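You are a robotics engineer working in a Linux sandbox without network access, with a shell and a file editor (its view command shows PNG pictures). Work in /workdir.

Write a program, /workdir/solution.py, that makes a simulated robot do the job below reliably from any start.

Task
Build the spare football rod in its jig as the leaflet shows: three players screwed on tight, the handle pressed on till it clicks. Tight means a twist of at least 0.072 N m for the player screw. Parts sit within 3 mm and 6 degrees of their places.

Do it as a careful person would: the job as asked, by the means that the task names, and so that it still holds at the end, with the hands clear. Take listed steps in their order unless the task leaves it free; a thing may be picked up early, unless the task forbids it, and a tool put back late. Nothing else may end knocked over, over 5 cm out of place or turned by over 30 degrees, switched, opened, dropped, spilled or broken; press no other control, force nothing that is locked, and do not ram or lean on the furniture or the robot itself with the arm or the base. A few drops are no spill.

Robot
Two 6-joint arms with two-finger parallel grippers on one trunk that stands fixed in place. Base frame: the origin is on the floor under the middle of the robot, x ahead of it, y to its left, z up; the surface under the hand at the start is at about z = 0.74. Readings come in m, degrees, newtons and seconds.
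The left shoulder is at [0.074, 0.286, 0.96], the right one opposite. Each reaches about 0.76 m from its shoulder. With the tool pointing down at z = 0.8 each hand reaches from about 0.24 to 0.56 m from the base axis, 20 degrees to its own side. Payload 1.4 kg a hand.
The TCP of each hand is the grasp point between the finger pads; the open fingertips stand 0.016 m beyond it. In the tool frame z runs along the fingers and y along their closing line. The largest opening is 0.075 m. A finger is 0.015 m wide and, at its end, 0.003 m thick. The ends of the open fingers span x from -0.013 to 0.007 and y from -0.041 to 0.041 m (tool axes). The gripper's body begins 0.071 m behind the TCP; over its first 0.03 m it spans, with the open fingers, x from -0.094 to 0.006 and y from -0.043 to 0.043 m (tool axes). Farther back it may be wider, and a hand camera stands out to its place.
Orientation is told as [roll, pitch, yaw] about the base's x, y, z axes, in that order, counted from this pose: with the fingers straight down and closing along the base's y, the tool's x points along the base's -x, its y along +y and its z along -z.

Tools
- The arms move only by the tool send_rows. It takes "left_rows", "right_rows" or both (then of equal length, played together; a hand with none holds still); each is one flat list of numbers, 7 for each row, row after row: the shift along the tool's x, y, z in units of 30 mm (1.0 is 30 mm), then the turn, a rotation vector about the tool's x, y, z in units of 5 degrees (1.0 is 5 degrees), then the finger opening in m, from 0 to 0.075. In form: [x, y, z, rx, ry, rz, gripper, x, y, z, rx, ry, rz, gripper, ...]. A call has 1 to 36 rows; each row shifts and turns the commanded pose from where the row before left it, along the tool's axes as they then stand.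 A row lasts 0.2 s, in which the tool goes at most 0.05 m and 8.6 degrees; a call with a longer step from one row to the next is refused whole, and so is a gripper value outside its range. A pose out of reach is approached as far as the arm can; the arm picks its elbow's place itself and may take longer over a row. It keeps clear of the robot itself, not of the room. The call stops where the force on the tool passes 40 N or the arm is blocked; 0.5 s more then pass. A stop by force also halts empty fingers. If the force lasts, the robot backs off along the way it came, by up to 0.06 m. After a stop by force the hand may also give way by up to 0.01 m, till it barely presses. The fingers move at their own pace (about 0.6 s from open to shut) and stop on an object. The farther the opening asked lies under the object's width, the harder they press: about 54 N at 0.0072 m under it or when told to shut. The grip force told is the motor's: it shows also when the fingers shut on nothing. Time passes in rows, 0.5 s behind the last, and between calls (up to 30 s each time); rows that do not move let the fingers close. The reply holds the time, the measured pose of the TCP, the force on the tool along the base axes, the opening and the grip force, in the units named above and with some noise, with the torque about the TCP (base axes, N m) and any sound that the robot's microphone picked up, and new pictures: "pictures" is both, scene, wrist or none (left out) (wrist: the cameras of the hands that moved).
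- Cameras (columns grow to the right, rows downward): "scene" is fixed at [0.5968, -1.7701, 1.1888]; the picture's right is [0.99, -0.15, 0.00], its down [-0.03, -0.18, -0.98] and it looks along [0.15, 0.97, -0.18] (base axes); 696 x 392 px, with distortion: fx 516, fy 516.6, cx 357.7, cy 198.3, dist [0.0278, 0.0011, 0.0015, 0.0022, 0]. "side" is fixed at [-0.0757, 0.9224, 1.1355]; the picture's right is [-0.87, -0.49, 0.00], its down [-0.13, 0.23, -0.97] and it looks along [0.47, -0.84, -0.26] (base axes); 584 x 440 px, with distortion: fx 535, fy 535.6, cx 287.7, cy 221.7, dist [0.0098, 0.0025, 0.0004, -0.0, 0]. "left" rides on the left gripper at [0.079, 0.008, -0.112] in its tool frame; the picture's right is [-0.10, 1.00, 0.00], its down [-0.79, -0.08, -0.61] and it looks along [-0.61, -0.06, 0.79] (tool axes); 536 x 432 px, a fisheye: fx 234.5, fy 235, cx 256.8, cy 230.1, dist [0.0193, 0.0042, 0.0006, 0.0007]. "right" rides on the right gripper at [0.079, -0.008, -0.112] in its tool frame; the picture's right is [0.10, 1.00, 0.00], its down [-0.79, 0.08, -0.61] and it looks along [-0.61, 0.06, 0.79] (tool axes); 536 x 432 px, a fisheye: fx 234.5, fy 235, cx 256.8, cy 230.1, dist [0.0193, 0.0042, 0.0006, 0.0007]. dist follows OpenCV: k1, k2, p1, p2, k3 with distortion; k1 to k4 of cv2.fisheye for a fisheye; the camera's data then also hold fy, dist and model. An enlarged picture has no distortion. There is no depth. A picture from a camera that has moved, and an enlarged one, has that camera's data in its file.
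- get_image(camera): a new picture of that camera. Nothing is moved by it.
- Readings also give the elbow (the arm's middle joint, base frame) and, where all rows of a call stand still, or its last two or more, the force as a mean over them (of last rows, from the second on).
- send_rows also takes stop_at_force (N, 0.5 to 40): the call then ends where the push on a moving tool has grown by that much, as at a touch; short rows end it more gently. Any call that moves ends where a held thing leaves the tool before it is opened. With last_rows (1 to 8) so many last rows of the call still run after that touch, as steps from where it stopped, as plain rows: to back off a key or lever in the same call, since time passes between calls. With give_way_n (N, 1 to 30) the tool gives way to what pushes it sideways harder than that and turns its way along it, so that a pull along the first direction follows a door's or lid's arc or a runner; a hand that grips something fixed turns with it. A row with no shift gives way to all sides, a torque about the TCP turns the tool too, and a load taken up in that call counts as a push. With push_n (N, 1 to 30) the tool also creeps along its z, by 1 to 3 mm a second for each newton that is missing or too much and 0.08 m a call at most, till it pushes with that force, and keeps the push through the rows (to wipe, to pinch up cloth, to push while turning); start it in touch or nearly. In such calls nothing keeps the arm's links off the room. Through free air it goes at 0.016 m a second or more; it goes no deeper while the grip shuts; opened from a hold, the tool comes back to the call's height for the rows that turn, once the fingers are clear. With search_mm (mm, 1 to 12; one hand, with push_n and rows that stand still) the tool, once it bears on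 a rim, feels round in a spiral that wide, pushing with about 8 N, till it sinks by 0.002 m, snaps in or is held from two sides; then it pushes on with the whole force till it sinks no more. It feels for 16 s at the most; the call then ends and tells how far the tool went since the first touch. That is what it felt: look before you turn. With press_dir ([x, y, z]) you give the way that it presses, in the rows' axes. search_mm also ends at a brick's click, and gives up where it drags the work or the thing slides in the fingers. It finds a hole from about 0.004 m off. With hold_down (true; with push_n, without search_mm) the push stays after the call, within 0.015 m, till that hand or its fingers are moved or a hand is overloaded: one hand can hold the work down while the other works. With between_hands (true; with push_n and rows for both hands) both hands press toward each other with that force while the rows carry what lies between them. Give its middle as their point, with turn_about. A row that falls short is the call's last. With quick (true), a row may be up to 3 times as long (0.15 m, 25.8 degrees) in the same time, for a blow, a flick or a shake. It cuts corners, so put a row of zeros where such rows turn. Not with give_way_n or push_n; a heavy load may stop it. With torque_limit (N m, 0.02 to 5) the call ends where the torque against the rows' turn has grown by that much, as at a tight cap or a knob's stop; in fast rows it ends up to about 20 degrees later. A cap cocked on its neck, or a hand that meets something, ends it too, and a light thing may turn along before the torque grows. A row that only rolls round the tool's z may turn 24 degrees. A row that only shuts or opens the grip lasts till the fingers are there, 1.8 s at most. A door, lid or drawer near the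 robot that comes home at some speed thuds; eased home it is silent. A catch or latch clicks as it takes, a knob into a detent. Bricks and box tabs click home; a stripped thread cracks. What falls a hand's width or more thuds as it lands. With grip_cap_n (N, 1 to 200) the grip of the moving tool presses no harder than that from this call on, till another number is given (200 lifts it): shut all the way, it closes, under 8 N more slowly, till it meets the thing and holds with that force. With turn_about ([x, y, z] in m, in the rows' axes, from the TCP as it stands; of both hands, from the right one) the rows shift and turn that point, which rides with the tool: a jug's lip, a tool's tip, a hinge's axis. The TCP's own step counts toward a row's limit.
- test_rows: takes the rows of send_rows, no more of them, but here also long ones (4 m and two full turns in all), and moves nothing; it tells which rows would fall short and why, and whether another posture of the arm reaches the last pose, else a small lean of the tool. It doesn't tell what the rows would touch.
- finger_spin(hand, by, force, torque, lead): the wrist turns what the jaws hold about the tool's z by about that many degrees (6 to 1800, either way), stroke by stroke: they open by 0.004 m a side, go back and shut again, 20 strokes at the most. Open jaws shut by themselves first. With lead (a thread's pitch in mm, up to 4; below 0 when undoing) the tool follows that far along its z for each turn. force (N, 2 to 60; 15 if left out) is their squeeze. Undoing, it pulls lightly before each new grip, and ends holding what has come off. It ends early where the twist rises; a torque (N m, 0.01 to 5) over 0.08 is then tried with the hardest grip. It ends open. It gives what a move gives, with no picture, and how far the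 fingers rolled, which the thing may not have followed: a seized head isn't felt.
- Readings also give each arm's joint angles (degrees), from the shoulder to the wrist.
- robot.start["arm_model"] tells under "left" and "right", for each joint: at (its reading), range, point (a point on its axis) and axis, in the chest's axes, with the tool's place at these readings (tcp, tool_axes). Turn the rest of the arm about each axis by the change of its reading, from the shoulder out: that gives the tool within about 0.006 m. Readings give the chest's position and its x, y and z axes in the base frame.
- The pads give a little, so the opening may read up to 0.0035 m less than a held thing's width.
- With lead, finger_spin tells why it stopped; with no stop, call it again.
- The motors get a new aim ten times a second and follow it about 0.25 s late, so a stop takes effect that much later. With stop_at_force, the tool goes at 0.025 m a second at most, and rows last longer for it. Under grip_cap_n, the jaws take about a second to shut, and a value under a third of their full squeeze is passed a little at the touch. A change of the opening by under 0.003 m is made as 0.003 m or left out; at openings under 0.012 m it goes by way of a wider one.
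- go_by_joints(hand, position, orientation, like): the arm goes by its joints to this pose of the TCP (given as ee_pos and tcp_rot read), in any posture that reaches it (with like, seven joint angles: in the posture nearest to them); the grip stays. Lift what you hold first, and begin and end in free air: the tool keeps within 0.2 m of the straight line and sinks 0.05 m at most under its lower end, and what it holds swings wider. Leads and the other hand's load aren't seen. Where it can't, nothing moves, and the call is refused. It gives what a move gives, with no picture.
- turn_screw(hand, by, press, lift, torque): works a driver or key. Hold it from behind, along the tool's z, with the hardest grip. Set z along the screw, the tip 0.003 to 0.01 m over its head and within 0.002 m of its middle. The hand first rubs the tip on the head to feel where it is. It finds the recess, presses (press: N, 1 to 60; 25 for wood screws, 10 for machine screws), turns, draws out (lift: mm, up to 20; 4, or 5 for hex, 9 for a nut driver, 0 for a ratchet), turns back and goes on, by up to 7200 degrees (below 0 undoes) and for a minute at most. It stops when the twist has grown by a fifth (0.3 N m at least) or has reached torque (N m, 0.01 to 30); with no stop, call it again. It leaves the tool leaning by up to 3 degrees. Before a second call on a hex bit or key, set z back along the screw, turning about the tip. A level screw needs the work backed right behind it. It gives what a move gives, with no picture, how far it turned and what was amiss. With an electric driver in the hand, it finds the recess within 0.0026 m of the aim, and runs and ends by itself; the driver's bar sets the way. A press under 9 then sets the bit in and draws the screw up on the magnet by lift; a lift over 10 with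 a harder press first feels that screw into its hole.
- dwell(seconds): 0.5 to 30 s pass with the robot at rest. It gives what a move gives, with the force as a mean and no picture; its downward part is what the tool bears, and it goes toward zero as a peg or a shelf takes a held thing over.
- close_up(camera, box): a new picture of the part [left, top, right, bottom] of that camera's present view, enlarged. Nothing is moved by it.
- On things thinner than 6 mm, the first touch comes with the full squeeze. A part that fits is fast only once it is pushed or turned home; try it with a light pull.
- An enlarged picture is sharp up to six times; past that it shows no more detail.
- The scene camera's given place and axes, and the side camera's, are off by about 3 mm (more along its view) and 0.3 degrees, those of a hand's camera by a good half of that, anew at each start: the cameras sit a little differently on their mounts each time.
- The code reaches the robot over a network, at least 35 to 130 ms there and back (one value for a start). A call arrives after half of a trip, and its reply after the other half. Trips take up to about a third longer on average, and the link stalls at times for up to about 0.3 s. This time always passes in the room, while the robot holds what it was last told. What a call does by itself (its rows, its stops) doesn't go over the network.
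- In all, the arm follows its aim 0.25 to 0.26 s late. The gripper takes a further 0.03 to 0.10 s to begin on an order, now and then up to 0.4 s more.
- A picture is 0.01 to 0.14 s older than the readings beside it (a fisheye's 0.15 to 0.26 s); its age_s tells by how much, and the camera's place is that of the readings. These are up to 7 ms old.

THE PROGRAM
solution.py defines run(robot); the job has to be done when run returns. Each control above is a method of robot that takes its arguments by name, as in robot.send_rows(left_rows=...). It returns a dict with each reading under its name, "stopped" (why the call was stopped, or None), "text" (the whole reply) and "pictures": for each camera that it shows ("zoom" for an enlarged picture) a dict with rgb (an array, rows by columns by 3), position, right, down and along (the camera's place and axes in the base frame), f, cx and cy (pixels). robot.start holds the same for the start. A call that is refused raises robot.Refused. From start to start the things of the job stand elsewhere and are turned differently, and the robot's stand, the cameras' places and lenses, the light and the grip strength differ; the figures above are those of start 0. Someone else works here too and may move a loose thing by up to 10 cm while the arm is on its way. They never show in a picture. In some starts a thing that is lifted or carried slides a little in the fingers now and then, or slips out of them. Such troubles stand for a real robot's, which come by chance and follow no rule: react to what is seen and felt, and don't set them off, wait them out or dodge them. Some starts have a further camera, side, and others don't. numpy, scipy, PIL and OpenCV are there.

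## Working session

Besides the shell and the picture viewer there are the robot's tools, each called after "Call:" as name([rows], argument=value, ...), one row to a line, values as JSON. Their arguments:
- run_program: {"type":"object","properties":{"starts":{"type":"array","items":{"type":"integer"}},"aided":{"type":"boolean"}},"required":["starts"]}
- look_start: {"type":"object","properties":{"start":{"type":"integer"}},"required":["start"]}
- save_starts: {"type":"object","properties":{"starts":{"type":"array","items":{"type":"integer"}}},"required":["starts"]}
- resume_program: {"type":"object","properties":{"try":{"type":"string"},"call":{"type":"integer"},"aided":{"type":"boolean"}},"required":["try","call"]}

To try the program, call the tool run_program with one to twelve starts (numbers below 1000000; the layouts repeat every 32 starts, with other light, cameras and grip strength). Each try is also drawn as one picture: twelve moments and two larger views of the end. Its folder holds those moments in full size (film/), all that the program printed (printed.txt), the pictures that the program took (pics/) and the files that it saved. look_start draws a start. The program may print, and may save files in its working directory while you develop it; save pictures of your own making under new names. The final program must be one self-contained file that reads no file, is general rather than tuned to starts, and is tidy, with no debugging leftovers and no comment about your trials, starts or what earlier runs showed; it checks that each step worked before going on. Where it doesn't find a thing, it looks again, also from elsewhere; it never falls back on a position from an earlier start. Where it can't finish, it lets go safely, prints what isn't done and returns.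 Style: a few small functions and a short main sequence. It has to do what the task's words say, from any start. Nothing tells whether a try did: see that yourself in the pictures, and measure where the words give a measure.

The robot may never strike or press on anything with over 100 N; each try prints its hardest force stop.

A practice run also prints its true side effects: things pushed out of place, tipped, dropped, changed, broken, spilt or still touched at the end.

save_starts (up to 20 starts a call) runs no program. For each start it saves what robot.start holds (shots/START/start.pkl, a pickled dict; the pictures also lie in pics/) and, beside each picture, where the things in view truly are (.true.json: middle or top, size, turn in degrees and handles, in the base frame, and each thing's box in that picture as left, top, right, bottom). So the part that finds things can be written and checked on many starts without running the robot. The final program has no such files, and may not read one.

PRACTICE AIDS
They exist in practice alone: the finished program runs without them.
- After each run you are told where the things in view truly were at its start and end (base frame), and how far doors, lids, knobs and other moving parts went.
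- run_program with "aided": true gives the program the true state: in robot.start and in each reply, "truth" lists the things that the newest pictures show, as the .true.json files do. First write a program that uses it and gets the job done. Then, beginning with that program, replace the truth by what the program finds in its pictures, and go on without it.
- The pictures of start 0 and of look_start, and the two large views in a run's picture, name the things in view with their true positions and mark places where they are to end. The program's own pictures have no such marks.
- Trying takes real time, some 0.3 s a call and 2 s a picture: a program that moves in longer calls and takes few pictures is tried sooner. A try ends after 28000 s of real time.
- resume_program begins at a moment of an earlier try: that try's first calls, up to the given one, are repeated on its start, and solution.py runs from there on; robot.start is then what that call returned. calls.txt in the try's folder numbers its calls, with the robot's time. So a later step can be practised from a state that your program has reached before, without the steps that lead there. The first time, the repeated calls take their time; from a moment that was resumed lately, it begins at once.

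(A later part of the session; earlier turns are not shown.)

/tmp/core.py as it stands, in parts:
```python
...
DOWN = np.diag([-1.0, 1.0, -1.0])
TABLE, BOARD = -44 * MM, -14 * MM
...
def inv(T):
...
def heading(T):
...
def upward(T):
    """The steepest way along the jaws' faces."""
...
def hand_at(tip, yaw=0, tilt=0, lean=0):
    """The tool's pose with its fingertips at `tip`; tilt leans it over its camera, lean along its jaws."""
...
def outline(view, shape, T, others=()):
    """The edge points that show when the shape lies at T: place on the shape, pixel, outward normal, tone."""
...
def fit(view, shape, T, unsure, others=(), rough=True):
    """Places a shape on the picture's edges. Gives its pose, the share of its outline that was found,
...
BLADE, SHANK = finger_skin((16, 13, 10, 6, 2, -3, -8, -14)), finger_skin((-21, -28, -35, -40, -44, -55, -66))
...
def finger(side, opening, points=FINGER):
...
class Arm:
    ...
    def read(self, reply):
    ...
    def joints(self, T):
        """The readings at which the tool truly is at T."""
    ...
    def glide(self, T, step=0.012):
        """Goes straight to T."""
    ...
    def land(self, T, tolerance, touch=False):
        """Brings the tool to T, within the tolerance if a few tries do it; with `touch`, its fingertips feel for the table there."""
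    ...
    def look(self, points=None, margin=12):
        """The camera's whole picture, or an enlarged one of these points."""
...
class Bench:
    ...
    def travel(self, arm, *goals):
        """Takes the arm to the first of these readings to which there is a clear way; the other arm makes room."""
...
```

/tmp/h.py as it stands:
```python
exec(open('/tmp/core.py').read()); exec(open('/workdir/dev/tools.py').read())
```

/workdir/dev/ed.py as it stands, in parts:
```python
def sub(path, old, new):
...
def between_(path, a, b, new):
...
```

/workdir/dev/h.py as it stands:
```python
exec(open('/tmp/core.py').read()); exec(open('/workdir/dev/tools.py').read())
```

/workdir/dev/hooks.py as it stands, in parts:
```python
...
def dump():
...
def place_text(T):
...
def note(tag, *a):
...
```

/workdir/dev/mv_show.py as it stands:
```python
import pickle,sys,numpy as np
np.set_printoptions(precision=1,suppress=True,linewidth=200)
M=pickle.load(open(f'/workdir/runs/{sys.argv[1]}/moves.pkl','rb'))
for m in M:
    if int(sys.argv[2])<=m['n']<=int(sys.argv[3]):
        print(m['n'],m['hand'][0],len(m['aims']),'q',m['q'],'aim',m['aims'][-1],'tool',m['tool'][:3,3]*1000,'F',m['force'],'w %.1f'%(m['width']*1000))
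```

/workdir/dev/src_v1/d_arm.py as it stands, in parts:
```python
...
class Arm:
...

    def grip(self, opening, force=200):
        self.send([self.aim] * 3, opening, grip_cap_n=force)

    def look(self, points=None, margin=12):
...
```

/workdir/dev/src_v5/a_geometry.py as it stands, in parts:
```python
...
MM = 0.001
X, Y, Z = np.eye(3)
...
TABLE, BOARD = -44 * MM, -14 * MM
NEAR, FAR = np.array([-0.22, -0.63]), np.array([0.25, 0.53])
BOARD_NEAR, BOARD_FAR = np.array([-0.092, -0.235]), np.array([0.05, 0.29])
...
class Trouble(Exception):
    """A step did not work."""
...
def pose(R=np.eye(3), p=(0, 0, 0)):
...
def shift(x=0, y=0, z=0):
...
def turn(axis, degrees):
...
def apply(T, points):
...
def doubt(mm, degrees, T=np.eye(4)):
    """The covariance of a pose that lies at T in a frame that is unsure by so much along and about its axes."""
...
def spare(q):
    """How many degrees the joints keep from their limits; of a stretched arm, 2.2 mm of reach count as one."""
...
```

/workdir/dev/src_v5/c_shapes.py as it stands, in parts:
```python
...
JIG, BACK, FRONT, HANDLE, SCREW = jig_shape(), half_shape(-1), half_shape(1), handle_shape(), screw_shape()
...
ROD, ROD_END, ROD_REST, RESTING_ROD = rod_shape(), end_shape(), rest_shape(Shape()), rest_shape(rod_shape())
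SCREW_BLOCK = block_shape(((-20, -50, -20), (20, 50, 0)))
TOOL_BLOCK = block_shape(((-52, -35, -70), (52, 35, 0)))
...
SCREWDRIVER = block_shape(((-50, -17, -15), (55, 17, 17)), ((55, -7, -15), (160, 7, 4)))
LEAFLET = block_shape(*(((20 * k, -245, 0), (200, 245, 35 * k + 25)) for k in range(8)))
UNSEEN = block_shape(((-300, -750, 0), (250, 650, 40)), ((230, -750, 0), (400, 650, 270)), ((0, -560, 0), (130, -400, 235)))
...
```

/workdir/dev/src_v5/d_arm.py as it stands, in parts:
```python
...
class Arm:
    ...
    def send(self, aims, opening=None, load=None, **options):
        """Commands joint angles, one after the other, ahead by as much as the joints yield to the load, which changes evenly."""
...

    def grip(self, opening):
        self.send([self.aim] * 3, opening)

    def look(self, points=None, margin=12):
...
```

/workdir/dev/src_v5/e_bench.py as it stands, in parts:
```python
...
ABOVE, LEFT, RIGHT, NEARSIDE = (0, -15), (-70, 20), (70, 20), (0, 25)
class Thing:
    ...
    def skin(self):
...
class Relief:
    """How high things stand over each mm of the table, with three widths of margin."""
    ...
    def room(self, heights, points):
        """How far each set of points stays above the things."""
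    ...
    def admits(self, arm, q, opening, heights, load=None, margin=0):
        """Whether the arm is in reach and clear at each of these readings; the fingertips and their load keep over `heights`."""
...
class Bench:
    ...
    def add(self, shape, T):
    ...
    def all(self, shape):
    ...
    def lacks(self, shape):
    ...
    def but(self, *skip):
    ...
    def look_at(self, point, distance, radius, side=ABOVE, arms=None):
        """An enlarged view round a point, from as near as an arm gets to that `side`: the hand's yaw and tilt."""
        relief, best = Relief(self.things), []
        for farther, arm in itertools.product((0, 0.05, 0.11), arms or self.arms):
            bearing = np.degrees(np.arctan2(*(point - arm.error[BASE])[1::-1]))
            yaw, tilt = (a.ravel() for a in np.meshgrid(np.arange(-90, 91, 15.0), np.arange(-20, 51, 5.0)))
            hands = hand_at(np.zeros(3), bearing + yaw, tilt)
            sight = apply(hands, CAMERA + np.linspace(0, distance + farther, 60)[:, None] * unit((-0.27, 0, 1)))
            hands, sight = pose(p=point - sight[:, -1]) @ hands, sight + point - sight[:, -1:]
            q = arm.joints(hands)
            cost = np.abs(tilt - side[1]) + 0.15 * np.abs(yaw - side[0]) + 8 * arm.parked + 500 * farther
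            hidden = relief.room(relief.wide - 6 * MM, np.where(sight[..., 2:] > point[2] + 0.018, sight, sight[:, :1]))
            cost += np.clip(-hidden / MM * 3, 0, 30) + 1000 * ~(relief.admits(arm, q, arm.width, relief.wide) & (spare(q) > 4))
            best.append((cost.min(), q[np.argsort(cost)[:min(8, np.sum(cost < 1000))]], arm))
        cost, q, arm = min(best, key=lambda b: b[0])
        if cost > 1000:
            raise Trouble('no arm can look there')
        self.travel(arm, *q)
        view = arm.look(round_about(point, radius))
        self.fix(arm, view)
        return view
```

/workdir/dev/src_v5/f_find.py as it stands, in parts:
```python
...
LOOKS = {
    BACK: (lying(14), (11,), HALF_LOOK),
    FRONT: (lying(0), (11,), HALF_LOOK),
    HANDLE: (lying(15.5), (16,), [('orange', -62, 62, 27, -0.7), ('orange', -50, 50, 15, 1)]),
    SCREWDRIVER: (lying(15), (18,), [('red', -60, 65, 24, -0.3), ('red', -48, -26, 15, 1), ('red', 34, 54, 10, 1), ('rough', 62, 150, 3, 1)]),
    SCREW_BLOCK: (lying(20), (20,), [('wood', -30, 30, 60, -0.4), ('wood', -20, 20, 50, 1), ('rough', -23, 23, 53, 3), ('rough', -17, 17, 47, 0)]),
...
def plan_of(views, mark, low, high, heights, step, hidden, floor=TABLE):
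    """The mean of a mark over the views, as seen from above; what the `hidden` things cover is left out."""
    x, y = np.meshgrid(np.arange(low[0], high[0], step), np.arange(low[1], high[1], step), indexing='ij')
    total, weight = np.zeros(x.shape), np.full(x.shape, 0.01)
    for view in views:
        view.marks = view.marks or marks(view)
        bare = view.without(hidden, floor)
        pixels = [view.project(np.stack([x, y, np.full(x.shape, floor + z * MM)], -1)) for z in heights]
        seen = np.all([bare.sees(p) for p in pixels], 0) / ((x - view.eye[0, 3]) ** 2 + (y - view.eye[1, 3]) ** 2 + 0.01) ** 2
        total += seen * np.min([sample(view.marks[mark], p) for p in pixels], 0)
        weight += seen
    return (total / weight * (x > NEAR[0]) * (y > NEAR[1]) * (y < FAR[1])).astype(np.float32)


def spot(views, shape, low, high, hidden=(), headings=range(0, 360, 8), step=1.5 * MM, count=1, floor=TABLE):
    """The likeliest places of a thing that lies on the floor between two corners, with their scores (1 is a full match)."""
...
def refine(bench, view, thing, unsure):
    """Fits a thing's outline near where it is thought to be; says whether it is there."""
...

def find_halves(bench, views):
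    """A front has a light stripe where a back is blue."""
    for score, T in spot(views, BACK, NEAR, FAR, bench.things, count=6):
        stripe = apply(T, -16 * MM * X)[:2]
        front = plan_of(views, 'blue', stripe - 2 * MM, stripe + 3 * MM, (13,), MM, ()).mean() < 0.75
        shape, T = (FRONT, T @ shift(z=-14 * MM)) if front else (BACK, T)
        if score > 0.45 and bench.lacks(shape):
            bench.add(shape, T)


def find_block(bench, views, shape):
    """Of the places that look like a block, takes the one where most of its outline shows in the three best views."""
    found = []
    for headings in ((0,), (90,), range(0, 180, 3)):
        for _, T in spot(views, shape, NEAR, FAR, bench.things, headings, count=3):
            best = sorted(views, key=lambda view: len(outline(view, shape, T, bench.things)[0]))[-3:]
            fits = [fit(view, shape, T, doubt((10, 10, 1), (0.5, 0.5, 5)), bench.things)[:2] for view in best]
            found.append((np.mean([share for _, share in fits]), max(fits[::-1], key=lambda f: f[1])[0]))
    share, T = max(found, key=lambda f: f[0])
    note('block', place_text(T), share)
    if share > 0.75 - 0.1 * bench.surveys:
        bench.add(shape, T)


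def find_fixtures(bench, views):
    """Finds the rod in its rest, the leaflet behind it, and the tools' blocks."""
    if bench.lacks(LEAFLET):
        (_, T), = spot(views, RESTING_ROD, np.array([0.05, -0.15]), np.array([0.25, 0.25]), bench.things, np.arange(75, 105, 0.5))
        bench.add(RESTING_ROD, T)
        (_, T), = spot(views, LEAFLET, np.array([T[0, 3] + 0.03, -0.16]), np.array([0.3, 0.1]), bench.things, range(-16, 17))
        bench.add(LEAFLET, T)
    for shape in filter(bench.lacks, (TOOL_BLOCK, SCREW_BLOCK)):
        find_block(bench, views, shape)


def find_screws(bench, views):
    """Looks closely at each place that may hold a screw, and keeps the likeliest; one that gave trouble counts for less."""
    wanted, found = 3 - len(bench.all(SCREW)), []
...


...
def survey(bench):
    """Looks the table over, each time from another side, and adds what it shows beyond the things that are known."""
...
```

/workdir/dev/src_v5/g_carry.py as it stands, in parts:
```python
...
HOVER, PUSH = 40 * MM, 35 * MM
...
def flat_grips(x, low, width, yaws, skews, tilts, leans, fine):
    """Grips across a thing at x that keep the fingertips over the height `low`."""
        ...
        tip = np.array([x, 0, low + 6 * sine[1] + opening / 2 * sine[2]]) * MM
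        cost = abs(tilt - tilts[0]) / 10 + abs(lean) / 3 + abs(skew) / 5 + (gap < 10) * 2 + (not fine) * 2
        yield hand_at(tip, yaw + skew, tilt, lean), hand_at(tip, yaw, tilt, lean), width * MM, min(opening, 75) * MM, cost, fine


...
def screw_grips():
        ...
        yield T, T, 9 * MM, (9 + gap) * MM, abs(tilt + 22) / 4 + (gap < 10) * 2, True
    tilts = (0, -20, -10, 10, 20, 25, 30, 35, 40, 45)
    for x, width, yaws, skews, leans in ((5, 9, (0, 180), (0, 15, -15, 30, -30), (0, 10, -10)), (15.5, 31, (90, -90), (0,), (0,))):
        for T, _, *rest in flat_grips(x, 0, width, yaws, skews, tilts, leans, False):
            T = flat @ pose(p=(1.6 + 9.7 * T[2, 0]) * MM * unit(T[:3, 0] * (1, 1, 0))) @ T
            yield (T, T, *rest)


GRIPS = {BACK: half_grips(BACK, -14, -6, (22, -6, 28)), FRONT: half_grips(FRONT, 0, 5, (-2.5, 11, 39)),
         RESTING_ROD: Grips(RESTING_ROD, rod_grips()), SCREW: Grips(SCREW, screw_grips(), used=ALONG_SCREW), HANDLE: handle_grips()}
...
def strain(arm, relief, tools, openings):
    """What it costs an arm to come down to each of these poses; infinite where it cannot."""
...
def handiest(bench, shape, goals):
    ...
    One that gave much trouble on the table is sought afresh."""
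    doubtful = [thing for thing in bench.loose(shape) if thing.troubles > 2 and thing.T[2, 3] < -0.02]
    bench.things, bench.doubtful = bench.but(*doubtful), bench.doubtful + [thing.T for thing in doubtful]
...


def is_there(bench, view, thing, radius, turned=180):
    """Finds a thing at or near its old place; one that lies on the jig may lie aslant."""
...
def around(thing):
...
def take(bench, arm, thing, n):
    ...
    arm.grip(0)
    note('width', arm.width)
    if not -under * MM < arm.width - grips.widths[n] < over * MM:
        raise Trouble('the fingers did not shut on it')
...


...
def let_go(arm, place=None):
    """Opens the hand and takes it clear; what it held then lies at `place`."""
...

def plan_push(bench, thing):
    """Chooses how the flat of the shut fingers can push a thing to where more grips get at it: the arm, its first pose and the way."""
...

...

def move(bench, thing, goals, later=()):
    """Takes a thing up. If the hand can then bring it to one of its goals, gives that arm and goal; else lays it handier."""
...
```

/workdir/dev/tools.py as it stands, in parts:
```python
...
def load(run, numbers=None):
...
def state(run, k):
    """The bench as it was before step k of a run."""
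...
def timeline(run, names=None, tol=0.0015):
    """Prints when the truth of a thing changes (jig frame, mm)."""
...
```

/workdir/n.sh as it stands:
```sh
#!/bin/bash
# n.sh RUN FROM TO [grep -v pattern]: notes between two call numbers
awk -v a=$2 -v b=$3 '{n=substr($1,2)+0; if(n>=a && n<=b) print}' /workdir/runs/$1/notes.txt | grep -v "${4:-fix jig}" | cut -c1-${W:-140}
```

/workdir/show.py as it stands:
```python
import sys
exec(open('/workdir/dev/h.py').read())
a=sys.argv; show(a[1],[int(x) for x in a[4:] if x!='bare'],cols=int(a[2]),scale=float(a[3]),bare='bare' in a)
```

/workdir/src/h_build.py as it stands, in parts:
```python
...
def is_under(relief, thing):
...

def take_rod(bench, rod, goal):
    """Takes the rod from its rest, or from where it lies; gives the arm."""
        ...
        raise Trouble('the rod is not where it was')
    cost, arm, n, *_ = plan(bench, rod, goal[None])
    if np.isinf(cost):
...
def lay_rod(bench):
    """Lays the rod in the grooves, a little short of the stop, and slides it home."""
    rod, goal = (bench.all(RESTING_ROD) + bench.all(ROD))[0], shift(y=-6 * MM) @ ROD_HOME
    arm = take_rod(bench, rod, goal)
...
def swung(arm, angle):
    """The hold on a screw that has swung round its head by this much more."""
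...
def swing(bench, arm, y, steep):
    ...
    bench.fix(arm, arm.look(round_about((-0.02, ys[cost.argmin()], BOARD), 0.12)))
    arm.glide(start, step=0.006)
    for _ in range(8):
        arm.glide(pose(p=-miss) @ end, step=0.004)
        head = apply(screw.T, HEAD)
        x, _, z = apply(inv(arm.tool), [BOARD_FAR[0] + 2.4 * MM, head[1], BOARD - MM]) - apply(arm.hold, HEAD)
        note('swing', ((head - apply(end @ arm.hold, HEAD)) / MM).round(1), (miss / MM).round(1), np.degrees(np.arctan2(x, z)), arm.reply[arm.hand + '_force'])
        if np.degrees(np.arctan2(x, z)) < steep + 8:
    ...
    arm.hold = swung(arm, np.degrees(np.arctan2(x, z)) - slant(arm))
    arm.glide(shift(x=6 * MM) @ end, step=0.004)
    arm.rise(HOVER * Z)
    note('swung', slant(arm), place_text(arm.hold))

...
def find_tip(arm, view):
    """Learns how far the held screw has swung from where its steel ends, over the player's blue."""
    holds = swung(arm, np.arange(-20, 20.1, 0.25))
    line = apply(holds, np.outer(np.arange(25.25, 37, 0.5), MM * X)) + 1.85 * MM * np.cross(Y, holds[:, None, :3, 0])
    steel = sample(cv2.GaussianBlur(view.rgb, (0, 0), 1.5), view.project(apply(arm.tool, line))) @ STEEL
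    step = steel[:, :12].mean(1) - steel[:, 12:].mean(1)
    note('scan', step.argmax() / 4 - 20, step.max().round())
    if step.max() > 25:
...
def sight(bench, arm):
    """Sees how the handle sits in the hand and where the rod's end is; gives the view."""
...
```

View /tmp/a.png

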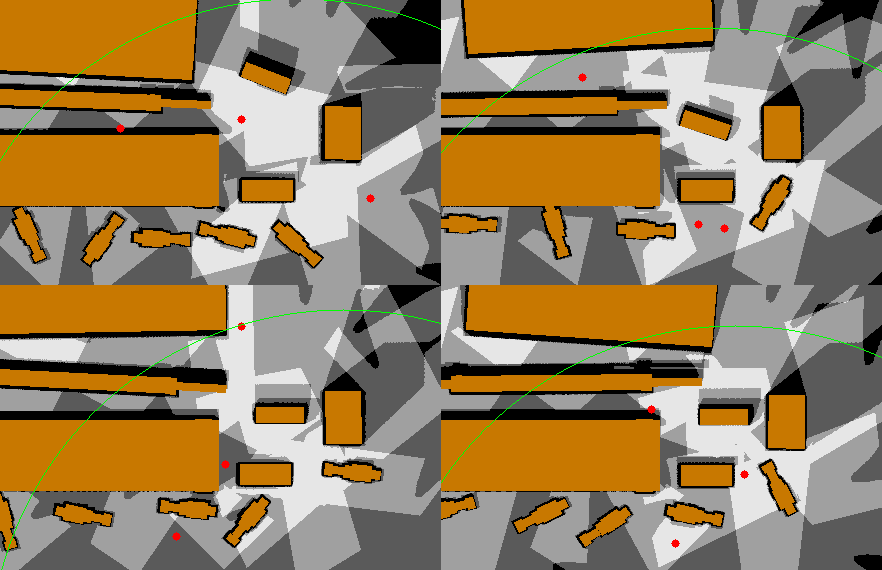

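```bash
cd /workdir; cat dev/t_screws.py; W=130 ./n.sh 039_start17 60 100 | grep -E "screw" | grep -v refine; grep "STEP 1[0-2] " runs/039_start17/notes.txt; W=130 ./n.sh 039_start17 425 500 | grep -E "near screw|PLAN" | head -20
```

```text
exec(open('/workdir/dev/h.py').read())
for s in sys.argv[1:]:
    run = s if '_' in s else '038_start' + s
    views, tr = survey_views(run); b = state(run, 2)
    hidden = [t for t in b.things if t.shape is not SCREW]
    true = [t.T for t in b.all(SCREW)]
    names = [n for n in tr if 'screw' in n and 'block' not in n and 'driver' not in n]
    pts = [p for n in names for p, yaw in tr[n]]
    out = []
    for score, T in spot(views, SCREW, NEAR, FAR, hidden, step=MM, count=8):
        d = min(np.linalg.norm(apply(T, 15 * MM * X)[:2] - p) for p in pts)
        out.append('%.2f%s' % (score, '*' if d < 0.008 else ' '))
    print(run, len(pts), ' '.join(out), flush=True)
[86] v28 near screw 0.88 (-61.1 -544.1 -39.2 | 0.0 4.3 164.0) moved [-1.7 -0.6 -0.1 -0.3 -0.   4. ]
[91] v29 near screw 0.81 (96.1 -273.9 -39.2 | 0.0 4.3 -160.0) moved [-2.9 -2.1 -0.2 -0.   0.   0. ]
[98] v30 near screw 0.79 (59.9 -55.1 -39.2 | -0.0 4.3 76.0) moved [ 33.4  -3.2   2.5 -13.    0.  171.5]
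[98]    screw (-61.1 -545.0 -39.2 | -0.1 4.3 163.2)
[98]    screw (96.4 -274.4 -39.2 | 0.1 4.4 -159.0)
[98]    screw (60.4 -54.2 -39.3 | -0.1 4.4 75.1)
[336] STEP 10 setting the left screw clock 476.1 556.2
[418] STEP 11 setting the right screw clock 681.9 608.9
[472] STEP 12 setting the middle screw clock 687.8 760.7
[427] v96 near screw 0.96 (-60.6 -544.8 -39.2 | 0.0 4.3 163.4) moved [-0.5 -1.7 -0.1 -0.  -0.  -0. ]
[430] v97 near screw 0.95 (-61.1 -545.3 -39.2 | 0.0 4.3 163.4) moved [0.3 0.6 0.  0.  0.  0. ]
[477] v103 near screw 0.87 (58.8 -56.7 -39.2 | -0.0 4.3 75.1) moved [-2.8  0.9 -0.1  0.1 -0.   0. ]
[481] v104 near screw 0.00 (43.2 -64.6 -39.2 | -0.0 4.3 51.6) moved [-13.3  14.7  -0.9   1.8  -0.  -23.9]
[494] v105 near screw 0.24 (69.4 -42.6 -39.2 | 0.0 4.4 103.6) moved [-18.3   6.9  -1.2  -2.2   0.   27.9]
[497] v106 near screw 0.27 (60.9 -11.7 -39.2 | 0.0 4.3 -80.4) moved [   9.4   22.8    0.8   11.8   -0.  -155.6]
[497] v106 near screw 0.67 (53.4 -31.1 -9.2 | 0.0 4.4 103.6) moved [-13.5  25.2  29.2  -2.2   0.   27.9]
[497] PLAN 8.6 left screw (50.9 -30.6 -9.3 | -1.1 4.2 89.6) grip (5.7 -0.0 12.1 | 0.0 9.4 180.0) 0.021 to (0.0 0.0 45.0 | 180.0 66
```

```bash
cd /workdir; W=170 ./n.sh 039_start17 472 500; python3 dev/mv_show.py 039_start17 478 494 | cut -c1-200; python3 - <<'E'
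exec(open('/workdir/dev/h.py').read())
timeline('039_start17', ['player screw'], 0.003)
E
python3 show.py 039_start17 4 0.6 103 104 105 106 bare
```

```text
[472] v102 refine front 0.85 (-0.2 -190.4 -0.3 | 0.1 -0.2 0.1) moved [-0.2 -0.4 -0.3  0.1 -0.2  0.1]
[472] v102 refine screw 0.92 (-0.3 -189.9 22.5 | 66.7 89.8 66.8) moved [-0.2  0.1 -0.3 -0.1 -0.1  0.2]
[472] END gap 0.004748343075389067
[472] STEP 12 setting the middle screw clock 687.8 760.7
[477] v103 near screw 0.87 (58.8 -56.7 -39.2 | -0.0 4.3 75.1) moved [-2.8  0.9 -0.1  0.1 -0.   0. ]
[477] v103 refine screw 0.65 (60.8 -55.4 -39.3 | 0.0 4.3 75.6) moved [ 1.8 -1.6 -0.  -0.  -0.   0.5]
[477] PUSH OUT left (60.8 -55.4 -39.3 | 0.0 4.3 75.6) (57.5 -59.8 -25.6 | -15.1 -4.8 -3.1) [0.57 0.82 0.  ]
[481] v104 near screw 0.00 (43.2 -64.6 -39.2 | -0.0 4.3 51.6) moved [-13.3  14.7  -0.9   1.8  -0.  -23.9]
[494] v105 near screw 0.24 (69.4 -42.6 -39.2 | 0.0 4.4 103.6) moved [-18.3   6.9  -1.2  -2.2   0.   27.9]
[497] v106 near screw 0.27 (60.9 -11.7 -39.2 | 0.0 4.3 -80.4) moved [   9.4   22.8    0.8   11.8   -0.  -155.6]
[497] v106 near screw 0.67 (53.4 -31.1 -9.2 | 0.0 4.4 103.6) moved [-13.5  25.2  29.2  -2.2   0.   27.9]
[497] v106 refine screw 0.73 (50.9 -30.6 -9.3 | -1.1 4.2 89.6) moved [  1.    2.3  -0.   -0.   -0.  -14. ]
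[497] PLAN 8.6 left screw (50.9 -30.6 -9.3 | -1.1 4.2 89.6) grip (5.7 -0.0 12.1 | 0.0 9.4 180.0) 0.021 to (0.0 0.0 45.0 | 180.0 66.0 -60.0) True
478 l 3 q [-35.1  62.2  39.2  74.7  -6.2  87.9] aim [-35.1  62.9  39.4  74.3  -6.3  88.2] tool [ 57.9 -56.9  64.1] F [-0.7, 0.7, 1.2] w 0.0
480 l 17 q [-24.8  62.1  53.   52.2 -13.  -20. ] aim [-24.6  61.2  53.5  51.5 -13.5 -20.7] tool [ 57.5 -47.5  12.7] F [2.2, -0.4, 0.1] w 0.0
483 l 8 q [-25.7  64.2  54.2  48.5 -13.  -20.7] aim [-25.9  65.2  54.   48.4 -13.2 -21.1] tool [ 57.2 -53.6 -10.3] F [-4.0, 2.2, 1.4] w 0.0
484 l 8 q [-26.1  66.1  54.   46.7 -12.7 -21. ] aim [-26.4  67.5  53.7  45.8 -13.1 -21.5] tool [ 57.8 -56.6 -25.8] F [-4.8, 3.4, 2.8] w 0.0
486 l 8 q [-26.4  66.6  53.   47.1 -12.5 -21.4] aim [-26.6  67.8  53.2  45.9 -13.1 -21.8] tool [ 58.1 -59.6 -25.9] F [-2.1, 2.0, 2.3] w 0.0
488 l 15 q [-21.5  69.5  47.6  50.6 -14.6 -16.5] aim [-21.   70.7  46.8  50.8 -14.1 -15.8] tool [ 79.5 -28.2 -26.6] F [-6.0, 1.3, 1.6] w 0.0
489 l 3 q [-21.4  69.7  47.   51.  -14.6 -16.4] aim [-21.   70.7  46.8  50.8 -14.1 -15.8] tool [ 79.9 -27.9 -26.5] F [-6.1, 1.4, 0.7] w 0.0
491 l 7 q [-20.4  66.1  46.4  56.2 -14.7 -15.2] aim [-20.   64.9  45.7  56.5 -15.2 -14.9] tool [ 78.  -16.6   7.5] F [-5.7, 1.9, -0.2] w 0.0
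493 l 6 q [-26.4  54.6  54.5  53.3  -0.9   2.3] aim [-26.5  53.3  55.6  52.4  -0.5   3. ] tool [ 77.9 -13.1  60.4] F [5.3, -2.6, -0.2] w 0.0
v0 [1] player screw [  81. -281.  -41.] -89.0 {'tilt': 85, 'foot_top_z': [0.736, 0.75]}
v0 [1] player screw [ -75. -539.  -41.] -127.0 {'tilt': 85, 'foot_top_z': [0.736, 0.75]}
v3 [8] player screw [ 63. -39. -41.] 146.0 {'tilt': 85, 'foot_top_z': [0.736, 0.75]}
v87 [370] player screw [-141.    5.  -41.] 130.0 {'tilt': 85, 'foot_top_z': [0.736, 0.75]}
v90 [388] player screw [ 68. 158.  32.] -162.0 {'tilt': 16, 'foot_top_z': [0.799, 0.833]}
v91 [408] player screw [-18. 189.  43.] -163.0 {'tilt': 2, 'foot_top_z': [0.811, 0.843]}
v92 [410] player screw [ -1. 191.  33.] -162.0 {'tilt': 1, 'foot_top_z': [0.801, 0.832]}
v93 [414] player screw [ -1. 189.  10.] -162.0 {'tilt': 2, 'foot_top_z': [0.778, 0.81]}
v94 [418] player screw [  0. 190.   7.] -143.0 {'tilt': 0, 'foot_top_z': [0.775, 0.806]}
v98 [443] player screw [  71. -140.   27.] -158.0 {'tilt': 35, 'foot_top_z': [0.794, 0.827]}
v99 [462] player screw [ -12. -190.   43.] -162.0 {'tilt': 5, 'foot_top_z': [0.811, 0.843]}
v100 [464] player screw [  -1. -190.   33.] -162.0 {'tilt': 1, 'foot_top_z': [0.801, 0.832]}
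v101 [468] player screw [  -1. -190.    9.] -161.0 {'tilt': 2, 'foot_top_z': [0.777, 0.808]}
v105 [494] player screw [ 62. -25. -41.] 164.0 {'tilt': 85, 'foot_top_z': [0.736, 0.75]}
```

View /tmp/a.png

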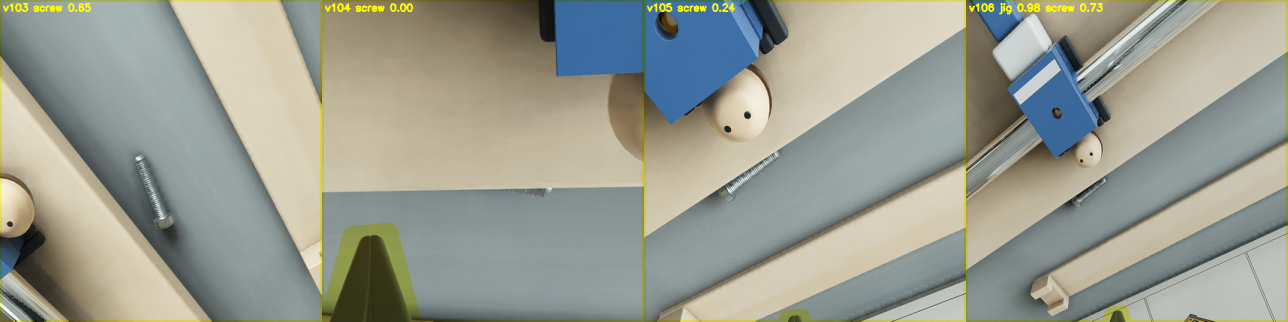

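```bash
cd /workdir
python3 - <<'E'
exec(open('/workdir/dev/ed.py').read())
sub('src/a_geometry.py', "np.array([0.25, 0.53])", "np.array([0.3, 0.53])")
sub('src/c_shapes.py', "((20 * k, -245, 0), (200, 245, 35 * k + 25))", "((20 * k, -222, 0), (200, 222, 35 * k + 25))")
# grip force
sub('src/d_arm.py', '''    def grip(self, opening):
        self.send([self.aim] * 3, opening)
''', '''    def grip(self, opening, force=200):
        self.send([self.aim] * 3, opening, grip_cap_n=force)
''')
# sight lines
sub('src/e_bench.py', '''            hidden = relief.room(relief.wide - 6 * MM, np.where(sight[..., 2:] > point[2] + 0.018, sight, sight[:, :1]))
            cost += np.clip(-hidden / MM * 3, 0, 30) + 1000 * ~(relief.admits(arm, q, arm.width, relief.wide) & (spare(q) > 4))
''', '''            for heights in (relief.tight, relief.easy, relief.wide - 6 * MM):
                cost += np.clip(-3000 * relief.room(heights, np.where(sight[..., 2:] > point[2] + 0.018, sight, sight[:, :1])), 0, 25)
            cost += 1000 * ~(relief.admits(arm, q, arm.width, relief.wide) & (spare(q) > 4))
''')
# floors
sub('src/f_find.py', '''    return (total / weight * (x > NEAR[0]) * (y > NEAR[1]) * (y < FAR[1])).astype(np.float32)
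''', '''    near, far = (BOARD_NEAR, BOARD_FAR) if floor == BOARD else (NEAR, FAR + 0.1 * X[:2])
    return (total / weight * (x > near[0]) * (x < far[0]) * (y > near[1]) * (y < far[1])).astype(np.float32)
''')
between_('src/f_find.py', 'def find_block(', 'def find_screws(', '''def find_fixture(bench, views, shape, places, unsure):
    """Of some likely places of a thing, takes the one where most of its outline shows in the three best views."""
    found = []
    for _, T in places:
        best = sorted(views, key=lambda view: len(outline(view, shape, T, bench.things)[0]))[-3:]
        fits = [fit(view, shape, T, unsure, bench.things)[:2] for view in best]
        found.append((np.mean([share for _, share in fits]), max(fits[::-1], key=lambda f: f[1])[0]))
    share, T = max(found, key=lambda f: f[0])
    note('block', place_text(T), share)
    if share > (0.6 if shape is RESTING_ROD else 0.75) - 0.1 * bench.surveys:
        return bench.add(shape, T)


def find_rod(bench, views):
    """Finds the rod in its rest, and the leaflet behind it."""
    places = spot(views, RESTING_ROD, np.array([0.05, -0.15]), np.array([0.25, 0.25]), bench.things, np.arange(75, 105, 0.5), count=4)
    rod = find_fixture(bench, views, RESTING_ROD, places, doubt((10, 10, 1), (0.5, 0.5, 1.5)))
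    if rod and bench.lacks(LEAFLET):
        (_, T), = spot(views, LEAFLET, np.array([rod.T[0, 3] + 0.025, -0.2]), np.array([0.3, 0.16]), bench.things, range(-16, 17))
        bench.add(LEAFLET, T)


def find_block(bench, views, shape):
    places = [place for headings in ((0,), (90,), range(0, 180, 3)) for place in spot(views, shape, NEAR, FAR, bench.things, headings, count=3)]
    find_fixture(bench, views, shape, places, doubt((10, 10, 1), (0.5, 0.5, 5)))


''')
sub('src/f_find.py', '''    find_halves(bench, views)
    for shape in filter(bench.lacks, (HANDLE, SCREWDRIVER)):''', '''    if bench.lacks(RESTING_ROD) and bench.lacks(ROD):
        find_rod(bench, views)
    find_halves(bench, views)
    for shape in filter(bench.lacks, (HANDLE, SCREWDRIVER)):''')
sub('src/f_find.py', '''    find_fixtures(bench, views)
    if bench.lacks(TOOL_BLOCK) or bench.lacks(SCREW_BLOCK):
        bench.things.append(bench.unseen)
        raise Trouble("the tools' blocks were not found")
''', '''    for shape in filter(bench.lacks, (TOOL_BLOCK, SCREW_BLOCK)):
        find_block(bench, views, shape)
    if any(map(bench.lacks, (LEAFLET, TOOL_BLOCK, SCREW_BLOCK))):
        bench.things.append(bench.unseen)
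        raise Trouble("the leaflet or a tool's block was not found")
''')
# rod: look again
between_('src/h_build.py', 'def take_rod(', '    cost, arm, n, *_', '''def seek_rod(bench):
    """Looks where the rod lies now; if it is not in its rest where it was, the table is looked over afresh."""
    if bench.lacks(RESTING_ROD) and bench.lacks(ROD):
        survey(bench)
    for rod, side in itertools.product(bench.all(RESTING_ROD) + bench.all(ROD), (ABOVE, RIGHT, NEARSIDE)):
        if refine(bench, bench.look_at(apply(rod.T, -0.23 * X), 0.22, 0.1, side), rod, doubt((5, 7, 1), (0.2, 0.2, 1))):
            return rod
    bench.things = bench.but(*bench.all(RESTING_ROD))
    raise Trouble('the rod is not where it was')


def take_rod(bench, rod, goal):
    """Takes the rod from its rest, or from where it lies; gives the arm."""
''')
sub('src/h_build.py', "rod, goal = (bench.all(RESTING_ROD) + bench.all(ROD))[0], shift", "rod, goal = seek_rod(bench), shift")
sub('src/g_carry.py', "if thing.troubles > 2 and thing.T[2, 3] < -0.02]", "if thing.troubles > 2 and (shape is SCREW or thing.T[2, 3] < -0.02)]")
# scan
sub('src/h_build.py', '''    holds = swung(arm, np.arange(-20, 20.1, 0.25))
    line = apply(holds, np.outer(np.arange(25.25, 37, 0.5), MM * X))''', '''    angles = np.arange(-20, 20.1, 0.25)
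    holds = swung(arm, angles)
    line = apply(holds, np.outer(np.arange(25.25, 34, 0.5), MM * X))''')
sub('src/h_build.py', "    step = steel[:, :12].mean(1) - steel[:, 12:].mean(1)\n", "    step = steel[:, :12].mean(1) - steel[:, 12:].mean(1) - 1.2 * np.abs(angles)\n")
# screw grips
between_('src/g_carry.py', "    tilts = (0, -20, -10, 10, 20, 25, 30, 35, 40, 45)\n    for x, width", "            T = flat @ pose(p=(1.6", '''    tilts, across, leans = (0, -20, -10, 10, 20, 30, 35, 40, 45, 50), ((0, 180), (0, 15, -15, 30, -30, 45, -45)), (0, 10, -10)
    for x, width, yaws, skews, leans in ((5, 9, *across, leans), (13, 5, *across, leans + (20, -20)), (24, 5, *across, leans),
                                         (15.5, 31, (90, -90), (0, 15, -15), (0,))):
        for T, _, *rest in flat_grips(x, 0, width, yaws, skews, tilts, leans, False):
''')
sub('src/g_carry.py', "+ (gap < 10) * 2 + (not fine) * 2\n", "+ (gap < 10) * 2 + (not fine) * 2 + (width < 6) * 2\n")
sub('src/g_carry.py', "    if not -under * MM < arm.width - grips.widths[n] < over * MM:", "    if not max(grips.widths[n] - under * MM, 2.2 * MM) < arm.width < grips.widths[n] + over * MM:")
E
./build.sh dev/hooks.py; cat > dev/t_cover.py <<'E'
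exec(open('/workdir/dev/h.py').read())
import time as _t, os
N = int(sys.argv[1]); rng = np.random.default_rng(int(sys.argv[2])); PUSHING = len(sys.argv) > 3
runs = ['039_start%d' % s for s in (14, 15, 17, 19, 10, 12, 13, 18, 20, 21)]; bad = []; n = 0; costs = []
print(len(GRIPS[SCREW].poses))
for run in runs:
    b = state(run, 12); b.things = [t for t in b.things if t.shape is not SCREW or t.placed]
    rel = Relief([t for t in b.things if t.shape is not ROD] + [Thing(RESTING_ROD, b.all(ROD_REST)[0].T)]); now = Relief(b.things); k = 0
    while k < N:
        x, y, h = rng.uniform(-215, 300), rng.uniform(-560, -30), rng.uniform(0, 360)
        r = np.hypot(*(np.array([x, y]) * MM - b.arms[1].error[:2]))
        if r > 0.705 or (r > 0.66 and rng.random() < 0.5): continue
        s = Thing(SCREW, shift(x*MM, y*MM) @ turn(Z, h) @ LOOKS[SCREW][0]); pts = apply(s.T, s.skin())
        if rel.room(rel.tight, pts + 3*MM*Z).min() < 0 or rel.room(rel.tight, np.array([x*MM, y*MM, -0.04]) + 0.009 * turn(Z, np.arange(0, 360, 30))[:, :3, 0]) < 0: continue
        if is_under(Relief(b.all(ROD)), s): continue
        k += 1; n += 1; g = GRIPS[SCREW]; rl = now
        cost = min((strain(arm, rl, s.T @ g.poses, g.openings) + g.costs).min() for arm in b.arms); costs.append(cost)
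        if np.isinf(cost): bad.append((run, x, y, h, r))
print('bad', len(bad), 'of', n, np.percentile(np.minimum(costs, 99), (50, 75, 90, 95)).round(1))
for c in sorted(bad, key=lambda c: c[-1]): print('%s %4.0f %4.0f %4.0f r%.3f' % (c[0][9:], *c[1:]), end=' | ')
pickle.dump(bad, open('/tmp/bad%s.pkl' % sys.argv[2], 'wb'))
E
time python3 dev/t_cover.py 50 1
```

```text
3196
bad 48 of 500 [ 3.  13.7 29.2 99. ]
12    6 -436    5 r0.438 | 13   56 -427  263 r0.501 | 20   77 -431   17 r0.517 | 13   78 -353  182 r0.536 | 21  124 -513  189 r0.554 | 21  127 -502  172 r0.556 | 13  116 -413  235 r0.562 | 12  132 -475  211 r0.565 | 15   62  -90  264 r0.568 | 15  102 -543  291 r0.585 | 14  138 -477  139 r0.586 | 19  147 -455  202 r0.588 | 15  151 -445  116 r0.607 | 19  171 -490  134 r0.611 | 13  172 -476    3 r0.613 | 20  173 -466  347 r0.616 | 18  192 -488  182 r0.618 | 21  202 -480  225 r0.629 | 13  190 -447   37 r0.632 | 18   64  -34  258 r0.634 | 15  169 -493  290 r0.634 | 20  124  -99  266 r0.635 | 12  200 -515  132 r0.637 | 10  156 -524  216 r0.641 | 15  171 -515  113 r0.642 | 10  172 -453   33 r0.646 | 10  162 -529  183 r0.648 | 10  163 -558  238 r0.656 | 19  225 -480   37 r0.664 | 10  192 -459  296 r0.666 | 21  200 -180  255 r0.677 | 19  229 -364  255 r0.680 | 13  239 -441  196 r0.681 | 21  260 -476  144 r0.686 | 12  256 -476  265 r0.689 | 15  216 -530  139 r0.690 | 12  258 -470  160 r0.691 | 15  198  -89  326 r0.692 | 20  245 -511  271 r0.695 | 18  264 -532  260 r0.695 | 21  270 -451  314 r0.695 | 21  271 -429   86 r0.696 | 15  234 -487  153 r0.696 | 13  254 -542   47 r0.696 | 15  235 -488  285 r0.697 | 10  161  -92  246 r0.699 | 20  259 -473   21 r0.702 | 10  232 -382  233 r0.704 | 
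real	0m39.568s
user	0m38.953s
sys	0m0.755s
```

```bash
cd /workdir; python3 - <<'E'
exec(open('/workdir/dev/ed.py').read())
between_('src/g_carry.py', 'def plan_push(', 'def move(', '''def ways_out(bench, thing, relief):
    """The clear ways over the table that take a thing to where grips get at it, and what each costs."""
    skin, grips = apply(thing.T, thing.skin()), GRIPS[thing.shape]
    for way in turn(Z, heading(thing.T) + np.arange(0, 360, 22.5))[:, :3, 0]:
        gains = []
        for length in np.arange(1, 9) * PUSH / 2:
            if relief.room(relief.tight, skin + length * way + 4 * MM * Z) < 0 or np.sum(gains) > 12:
                break
            tools = pose(p=length * way) @ thing.T @ grips.poses[::3]
            gains.append(np.log(1 + sum(np.isfinite(strain(arm, relief, tools, grips.openings[::3])).sum() for arm in bench.arms)))
        if np.any(gains):
            yield way, np.min(3 * np.arange(len(gains)) - 3 * np.array(gains) + 99 * np.equal(gains, 0)) + 6 * abs(way @ thing.T[:3, 0])


def plan_push(bench, thing):
    """Chooses how the shut fingers can push a thing, with as steep a face as may be: the arm, its first pose and the way."""
    relief, crowded, skin = Relief(bench.but(thing)), Relief(bench.things), apply(thing.T, thing.skin())
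    yaw, tilt, lean = (a.ravel() for a in np.meshgrid(np.arange(0, 360, 15.0), np.arange(-25, 51, 7.5), np.arange(-55, 56, 5.0)))
    middle, best, hands = skin.mean(0), [(np.inf,)], hand_at(np.zeros(3), yaw, tilt, lean)
    blade = apply(hands, np.vstack([finger(side, 0, BLADE) for side in (1, -1)]))
    height = blade[..., 2] - blade[..., 2].min(1, keepdims=True)
    for way, price in ways_out(bench, thing, relief):
        foot, brow = (np.where(height < top, blade @ way, -1).max(1) for top in (2.5 * MM, 12 * MM))
        rear = ((skin - middle) @ way)[np.abs((skin - middle) @ np.cross(Z, way)) < 0.012].min()
        starts = pose(p=middle * (1, 1, 0) + np.outer(rear - brow - 3 * MM, way) + np.outer(TABLE - blade[..., 2].min(1), Z)) @ hands
        for arm in bench.arms:
            cost = strain(arm, crowded, starts, 0) + price + (brow - foot) / MM + (np.abs(tilt) + np.abs(lean)) / 20
            for part in (0.3, 0.6, 1.2):
                cost[cost < np.inf] += strain(arm, relief, pose(p=part * PUSH * way) @ starts[cost < np.inf], 0) / 3
            best.append((cost.min() + 3 * bench.rng.random(), arm, starts[cost.argmin()], way))
    cost, *push = min(best, key=lambda b: b[0])
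    if np.isinf(cost):
        raise Trouble('no hand gets at it')
    return push


def push_out(bench, thing):
    """Pushes a thing that no grip gets at out into the open."""
    arm, start, way = plan_push(bench, thing)
    note('PUSH OUT', arm.hand, place_text(thing.T), place_text(start @ inv(pose(DOWN))), way)
    arm.wide, before = 0, thing.T
    arm.grip(0)
    bench.travel(arm, arm.joints(pose(p=HOVER * upward(start)) @ start))
    is_there(bench, arm.look(around(thing), 20), thing, 0.012, 24)
    start = pose(p=np.subtract(*apply(np.array([thing.T, before]), [thing.skin().mean(0)])[:, 0]) * (1, 1, 0)) @ start
    arm.land(pose(p=16 * MM * upward(start)) @ start, 3 * MM)
    arm.land(start, 3 * MM, touch=True)
    arm.glide(pose(p=1.25 * PUSH * way - 4 * MM * Z) @ start, step=0.003)
    thing.T, thing.shunned = pose(p=0.7 * PUSH * way) @ thing.T, []
    let_go(arm)


''')
E
./build.sh dev/hooks.py; cat > dev/t_push.py <<'E'
exec(open('/workdir/dev/h.py').read())
import time as _t
cases = [('039_start19', 234, -284, 87, 0), ('039_start15', 165, -79, -142, 0), ('039_start14', -101, -141, -110.5, 0), ('039_start17', 64.5, -41, 75, 0), ('039_start15', 187, -63, -142, 0)] + pickle.load(open('/tmp/bad1.pkl', 'rb'))
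for run, x, y, h, r in cases[int(sys.argv[1])::2]:
    b = state(run, 12); b.things = [t for t in b.things if t.shape is not SCREW or t.placed]
    s = b.add(SCREW, shift(x*MM, y*MM) @ turn(Z, h) @ LOOKS[SCREW][0]); text = ''; t0 = _t.time(); g = GRIPS[SCREW]
    for _ in range(5):
        rl = Relief(b.but(s)); cost = min((strain(arm, rl, s.T @ g.poses, g.openings) + g.costs).min() for arm in b.arms)
        if np.isfinite(cost): break
        try: a, start, way = plan_push(b, s)
        except Trouble: text += ' NO PUSH'; break
        s.T = pose(p=0.7 * PUSH * way) @ s.T; text += ' %s %s %.0f;' % (a.hand[0], Rotation.from_matrix((start @ inv(pose(DOWN)))[:3, :3]).as_euler('yxz', degrees=True).round(), np.degrees(np.arctan2(way[1], way[0])))
    print(run[9:], '%4.0f %4.0f %4.0f r%.2f' % (x, y, h, r), 'cost %.1f' % cost, '%.0fs' % (_t.time() - t0), text, flush=True)
E
python3 dev/t_push.py 0 > /tmp/o0 & python3 dev/t_push.py 1 > /tmp/o1; wait; cat /tmp/o0 /tmp/o1 | sed 's/  */ /g; s/\. / /g; s/\.\]/]/g' | sort -k5 | cut -c1-150
```

```text
14 -101 -141 -110 r0.00 cost 15.3 0s 
15 165 -79 -142 r0.00 cost 18.5 0s 
15 187 -63 -142 r0.00 cost 19.0 2s l [ -5 -55 60] -74;
19 234 -284 87 r0.00 cost 29.0 0s 
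17 64 -41 75 r0.00 cost 6.0 0s 
12 6 -436 5 r0.44 cost 7.0 2s r [ 3 -20 30] -152;
13 56 -427 263 r0.50 cost 16.7 1s r [-12 -20 15] 173;
20 77 -431 17 r0.52 cost 15.1 2s r [ -5 -30 30] 174;
13 78 -353 182 r0.54 cost 17.3 2s r [ 2 -20 75] 2;
21 124 -513 189 r0.55 cost inf 2s NO PUSH
13 116 -413 235 r0.56 cost 11.8 2s r [-20 -30 30] 33;
21 127 -502 172 r0.56 cost inf 2s NO PUSH
15 62 -90 264 r0.57 cost 10.7 6s r [-35 -5 90] 84; r [-28 -10 90] 84; l [-35 5 -90] -73;
12 132 -475 211 r0.57 cost inf 2s NO PUSH
15 102 -543 291 r0.59 cost 11.7 4s r [-42 20 -0] 178; r [ -5 35 -60] -159;
14 138 -477 139 r0.59 cost inf 2s NO PUSH
19 147 -455 202 r0.59 cost inf 2s NO PUSH
13 172 -476 3 r0.61 cost inf 2s NO PUSH
15 151 -445 116 r0.61 cost inf 2s NO PUSH
19 171 -490 134 r0.61 cost inf 3s NO PUSH
18 192 -488 182 r0.62 cost inf 2s NO PUSH
20 173 -466 347 r0.62 cost inf 2s NO PUSH
20 124 -99 266 r0.63 cost 14.8 2s l [-42 25 -90] -71;
18 64 -34 258 r0.63 cost 17.0 2s l [ 2 -5 90] -80;
13 190 -447 37 r0.63 cost inf 2s NO PUSH
15 169 -493 290 r0.63 cost inf 2s NO PUSH
21 202 -480 225 r0.63 cost inf 2s NO PUSH
10 156 -524 216 r0.64 cost inf 2s NO PUSH
12 200 -515 132 r0.64 cost inf 2s NO PUSH
15 171 -515 113 r0.64 cost inf 2s NO PUSH
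10 162 -529 183 r0.65 cost inf 2s NO PUSH
10 172 -453 33 r0.65 cost inf 2s NO PUSH
10 163 -558 238 r0.66 cost inf 2s NO PUSH
19 225 -480 37 r0.66 cost inf 2s NO PUSH
10 192 -459 296 r0.67 cost inf 2s NO PUSH
21 200 -180 255 r0.68 cost 26.7 1s r [ 3 45 -75] 97;
19 229 -364 255 r0.68 cost 28.9 7s r [-12 40 -90] 75; r [ -5 -50 105] 75; r [ 3 -55 105] -82;
13 239 -441 196 r0.68 cost inf 2s NO PUSH
15 198 -89 326 r0.69 cost 19.7 4s r [ -5 45 -75] 101; r [ -5 45 -75] 101;
12 256 -476 265 r0.69 cost inf 2s NO PUSH
12 258 -470 160 r0.69 cost inf 2s NO PUSH
15 216 -530 139 r0.69 cost inf 2s NO PUSH
20 245 -511 271 r0.69 cost inf 2s NO PUSH
21 260 -476 144 r0.69 cost inf 2s NO PUSH
18 264 -532 260 r0.69 cost inf 6s r [-28 55 -60] 125; r [ 10 50 -90] 103; NO PUSH
10 232 -382 233 r0.70 cost 12.2 4s r [-12 -55 90] 143; r [-35 40 -45] 143; r [-20 40 -60] 143;
13 254 -542 47 r0.70 cost 23.1 2s r [ 10 50 -90] -88;
10 161 -92 246 r0.70 cost 25.6 2s l [-13 -50 45] -92;
21 271 -429 86 r0.70 cost 26.2 2s r [ -5 -55 90] 176;
15 234 -487 153 r0.70 cost inf 2s NO PUSH
15 235 -488 285 r0.70 cost inf 2s NO PUSH
20 259 -473 21 r0.70 cost inf 4s r [ 10 -50 90] -114; NO PUSH
21 270 -451 314 r0.70 cost inf 6s r [ 3 -50 90] -136; r [ 3 -50 75] -113; NO PUSH
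```

```bash
cd /workdir; python3 - <<'E'
exec(open('/workdir/dev/ed.py').read())
sub('src/h_build.py', '''    arm.glide(start, step=0.006)
    for _ in range(8):''', '''    arm.glide(start, step=0.006)
    arm.grip(0, force=12)
    for _ in range(8):''')
sub('src/h_build.py', '''    arm.glide(shift(x=6 * MM) @ end, step=0.004)
''', '''    arm.glide(shift(x=6 * MM) @ end, step=0.004)
    arm.grip(0)
''')
sub('src/h_build.py', "np.degrees(np.arctan2(x, z)), arm.reply[arm.hand + '_force'])", "np.degrees(np.arctan2(x, z)).round(1), arm.reply[arm.hand + '_force'], arm.width, arm.reply[arm.hand + '_grip_force'])")
E
python3 mkstate.py 039_start21 10 13; ./build.sh dev/hooks.py dev/state.py
```

```text
call 363
```

Call:
resume_program(try="039_start21", call=363, aided=true)

```text
start 21: the program ran to its end; ended at 791 s after 202 calls; force stops 0; side effects: none; picture: runs/040_start21/film.png
truly, at the start (base frame, m): drilled steel rod middle [0.628, 0.213, 0.762], turned 91.0 degrees; player back half middle [0.329, 0.45, 0.749], turned 7.0 degrees; player front half middle [0.353, 0.067, 0.747], turned -91.0 degrees; player back half middle [0.358, 0.301, 0.749], turned -18.0 degrees; player front half middle [0.341, -0.027, 0.747], turned -166.0 degrees; player back half middle [0.356, 0.17, 0.749], turned -3.0 degrees; player front half middle [0.392, -0.344, 0.747], turned -116.0 degrees; player screw middle [0.369, -0.199, 0.743], turned -166.0 degrees; player screw middle [0.378, -0.239, 0.743], turned 114.0 degrees; rod handle middle [0.555, -0.198, 0.756], turned -89.0 degrees; screw block middle [0.435, -0.19, 0.75], turned -90.0 degrees; electric cross screwdriver middle [0.55, -0.341, 0.899], turned 0.0 degrees; way bar (green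 end pushed in: it drives in; red: o middle [0.55, -0.345, 0.848], slid to 0.005 (shut -0.005, open 0.005); electric cross screwdriver shaft middle [0.55, -0.34, 0.795], turned to -0.0 degrees (shut 0.0, open 360.0); tool block middle [0.55, -0.34, 0.775], turned 0.0 degrees; rod rest middle [0.628, 0.213, 0.751], turned -89.0 degrees
truly, at the end (base frame, m): drilled steel rod middle [0.495, 0.111, 0.784], turned 4.0 degrees; player back half middle [0.475, 0.141, 0.779], turned -90.0 degrees; player front half middle [0.476, 0.33, 0.791], turned -90.0 degrees; player back half middle [0.475, 0.33, 0.779], turned -90.0 degrees; player front half middle [0.475, -0.049, 0.791], turned -90.0 degrees; player back half middle [0.475, -0.05, 0.779], turned -89.0 degrees; player front half middle [0.476, 0.14, 0.791], turned -90.0 degrees; player screw middle [0.495, 0.33, 0.791], turned -162.0 degrees; player screw middle [0.495, -0.049, 0.791], turned 166.0 degrees; player screw middle [0.495, 0.141, 0.791], turned -160.0 degrees; rod handle middle [0.555, -0.198, 0.756], turned -89.0 degrees; rod rest middle [0.63, 0.213, 0.751], turned -89.0 degrees; spare rod leaflet middle [0.795, 0.062, 0.873], turned -84.0 degrees; screw block middle [0.435, -0.19, 0.75], turned -90.0 degrees; cross screwdriver middle [0.477, 0.49, 0.755], turned -26.0 degrees; electric cross screwdriver middle [0.55, -0.341, 0.899], turned 0.0 degrees
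truly, parts that move: way bar (green end pushed in: it drives in; red: o slides from -5 (shut) to 5 (open) mm: 5 at the start, 5 to 5 on the way, 5 at the end; electric cross screwdriver shaft turns from 0 (shut) to 360 (open) degrees: -0 at the start, -0 to -0 on the way, -0 at the end
```

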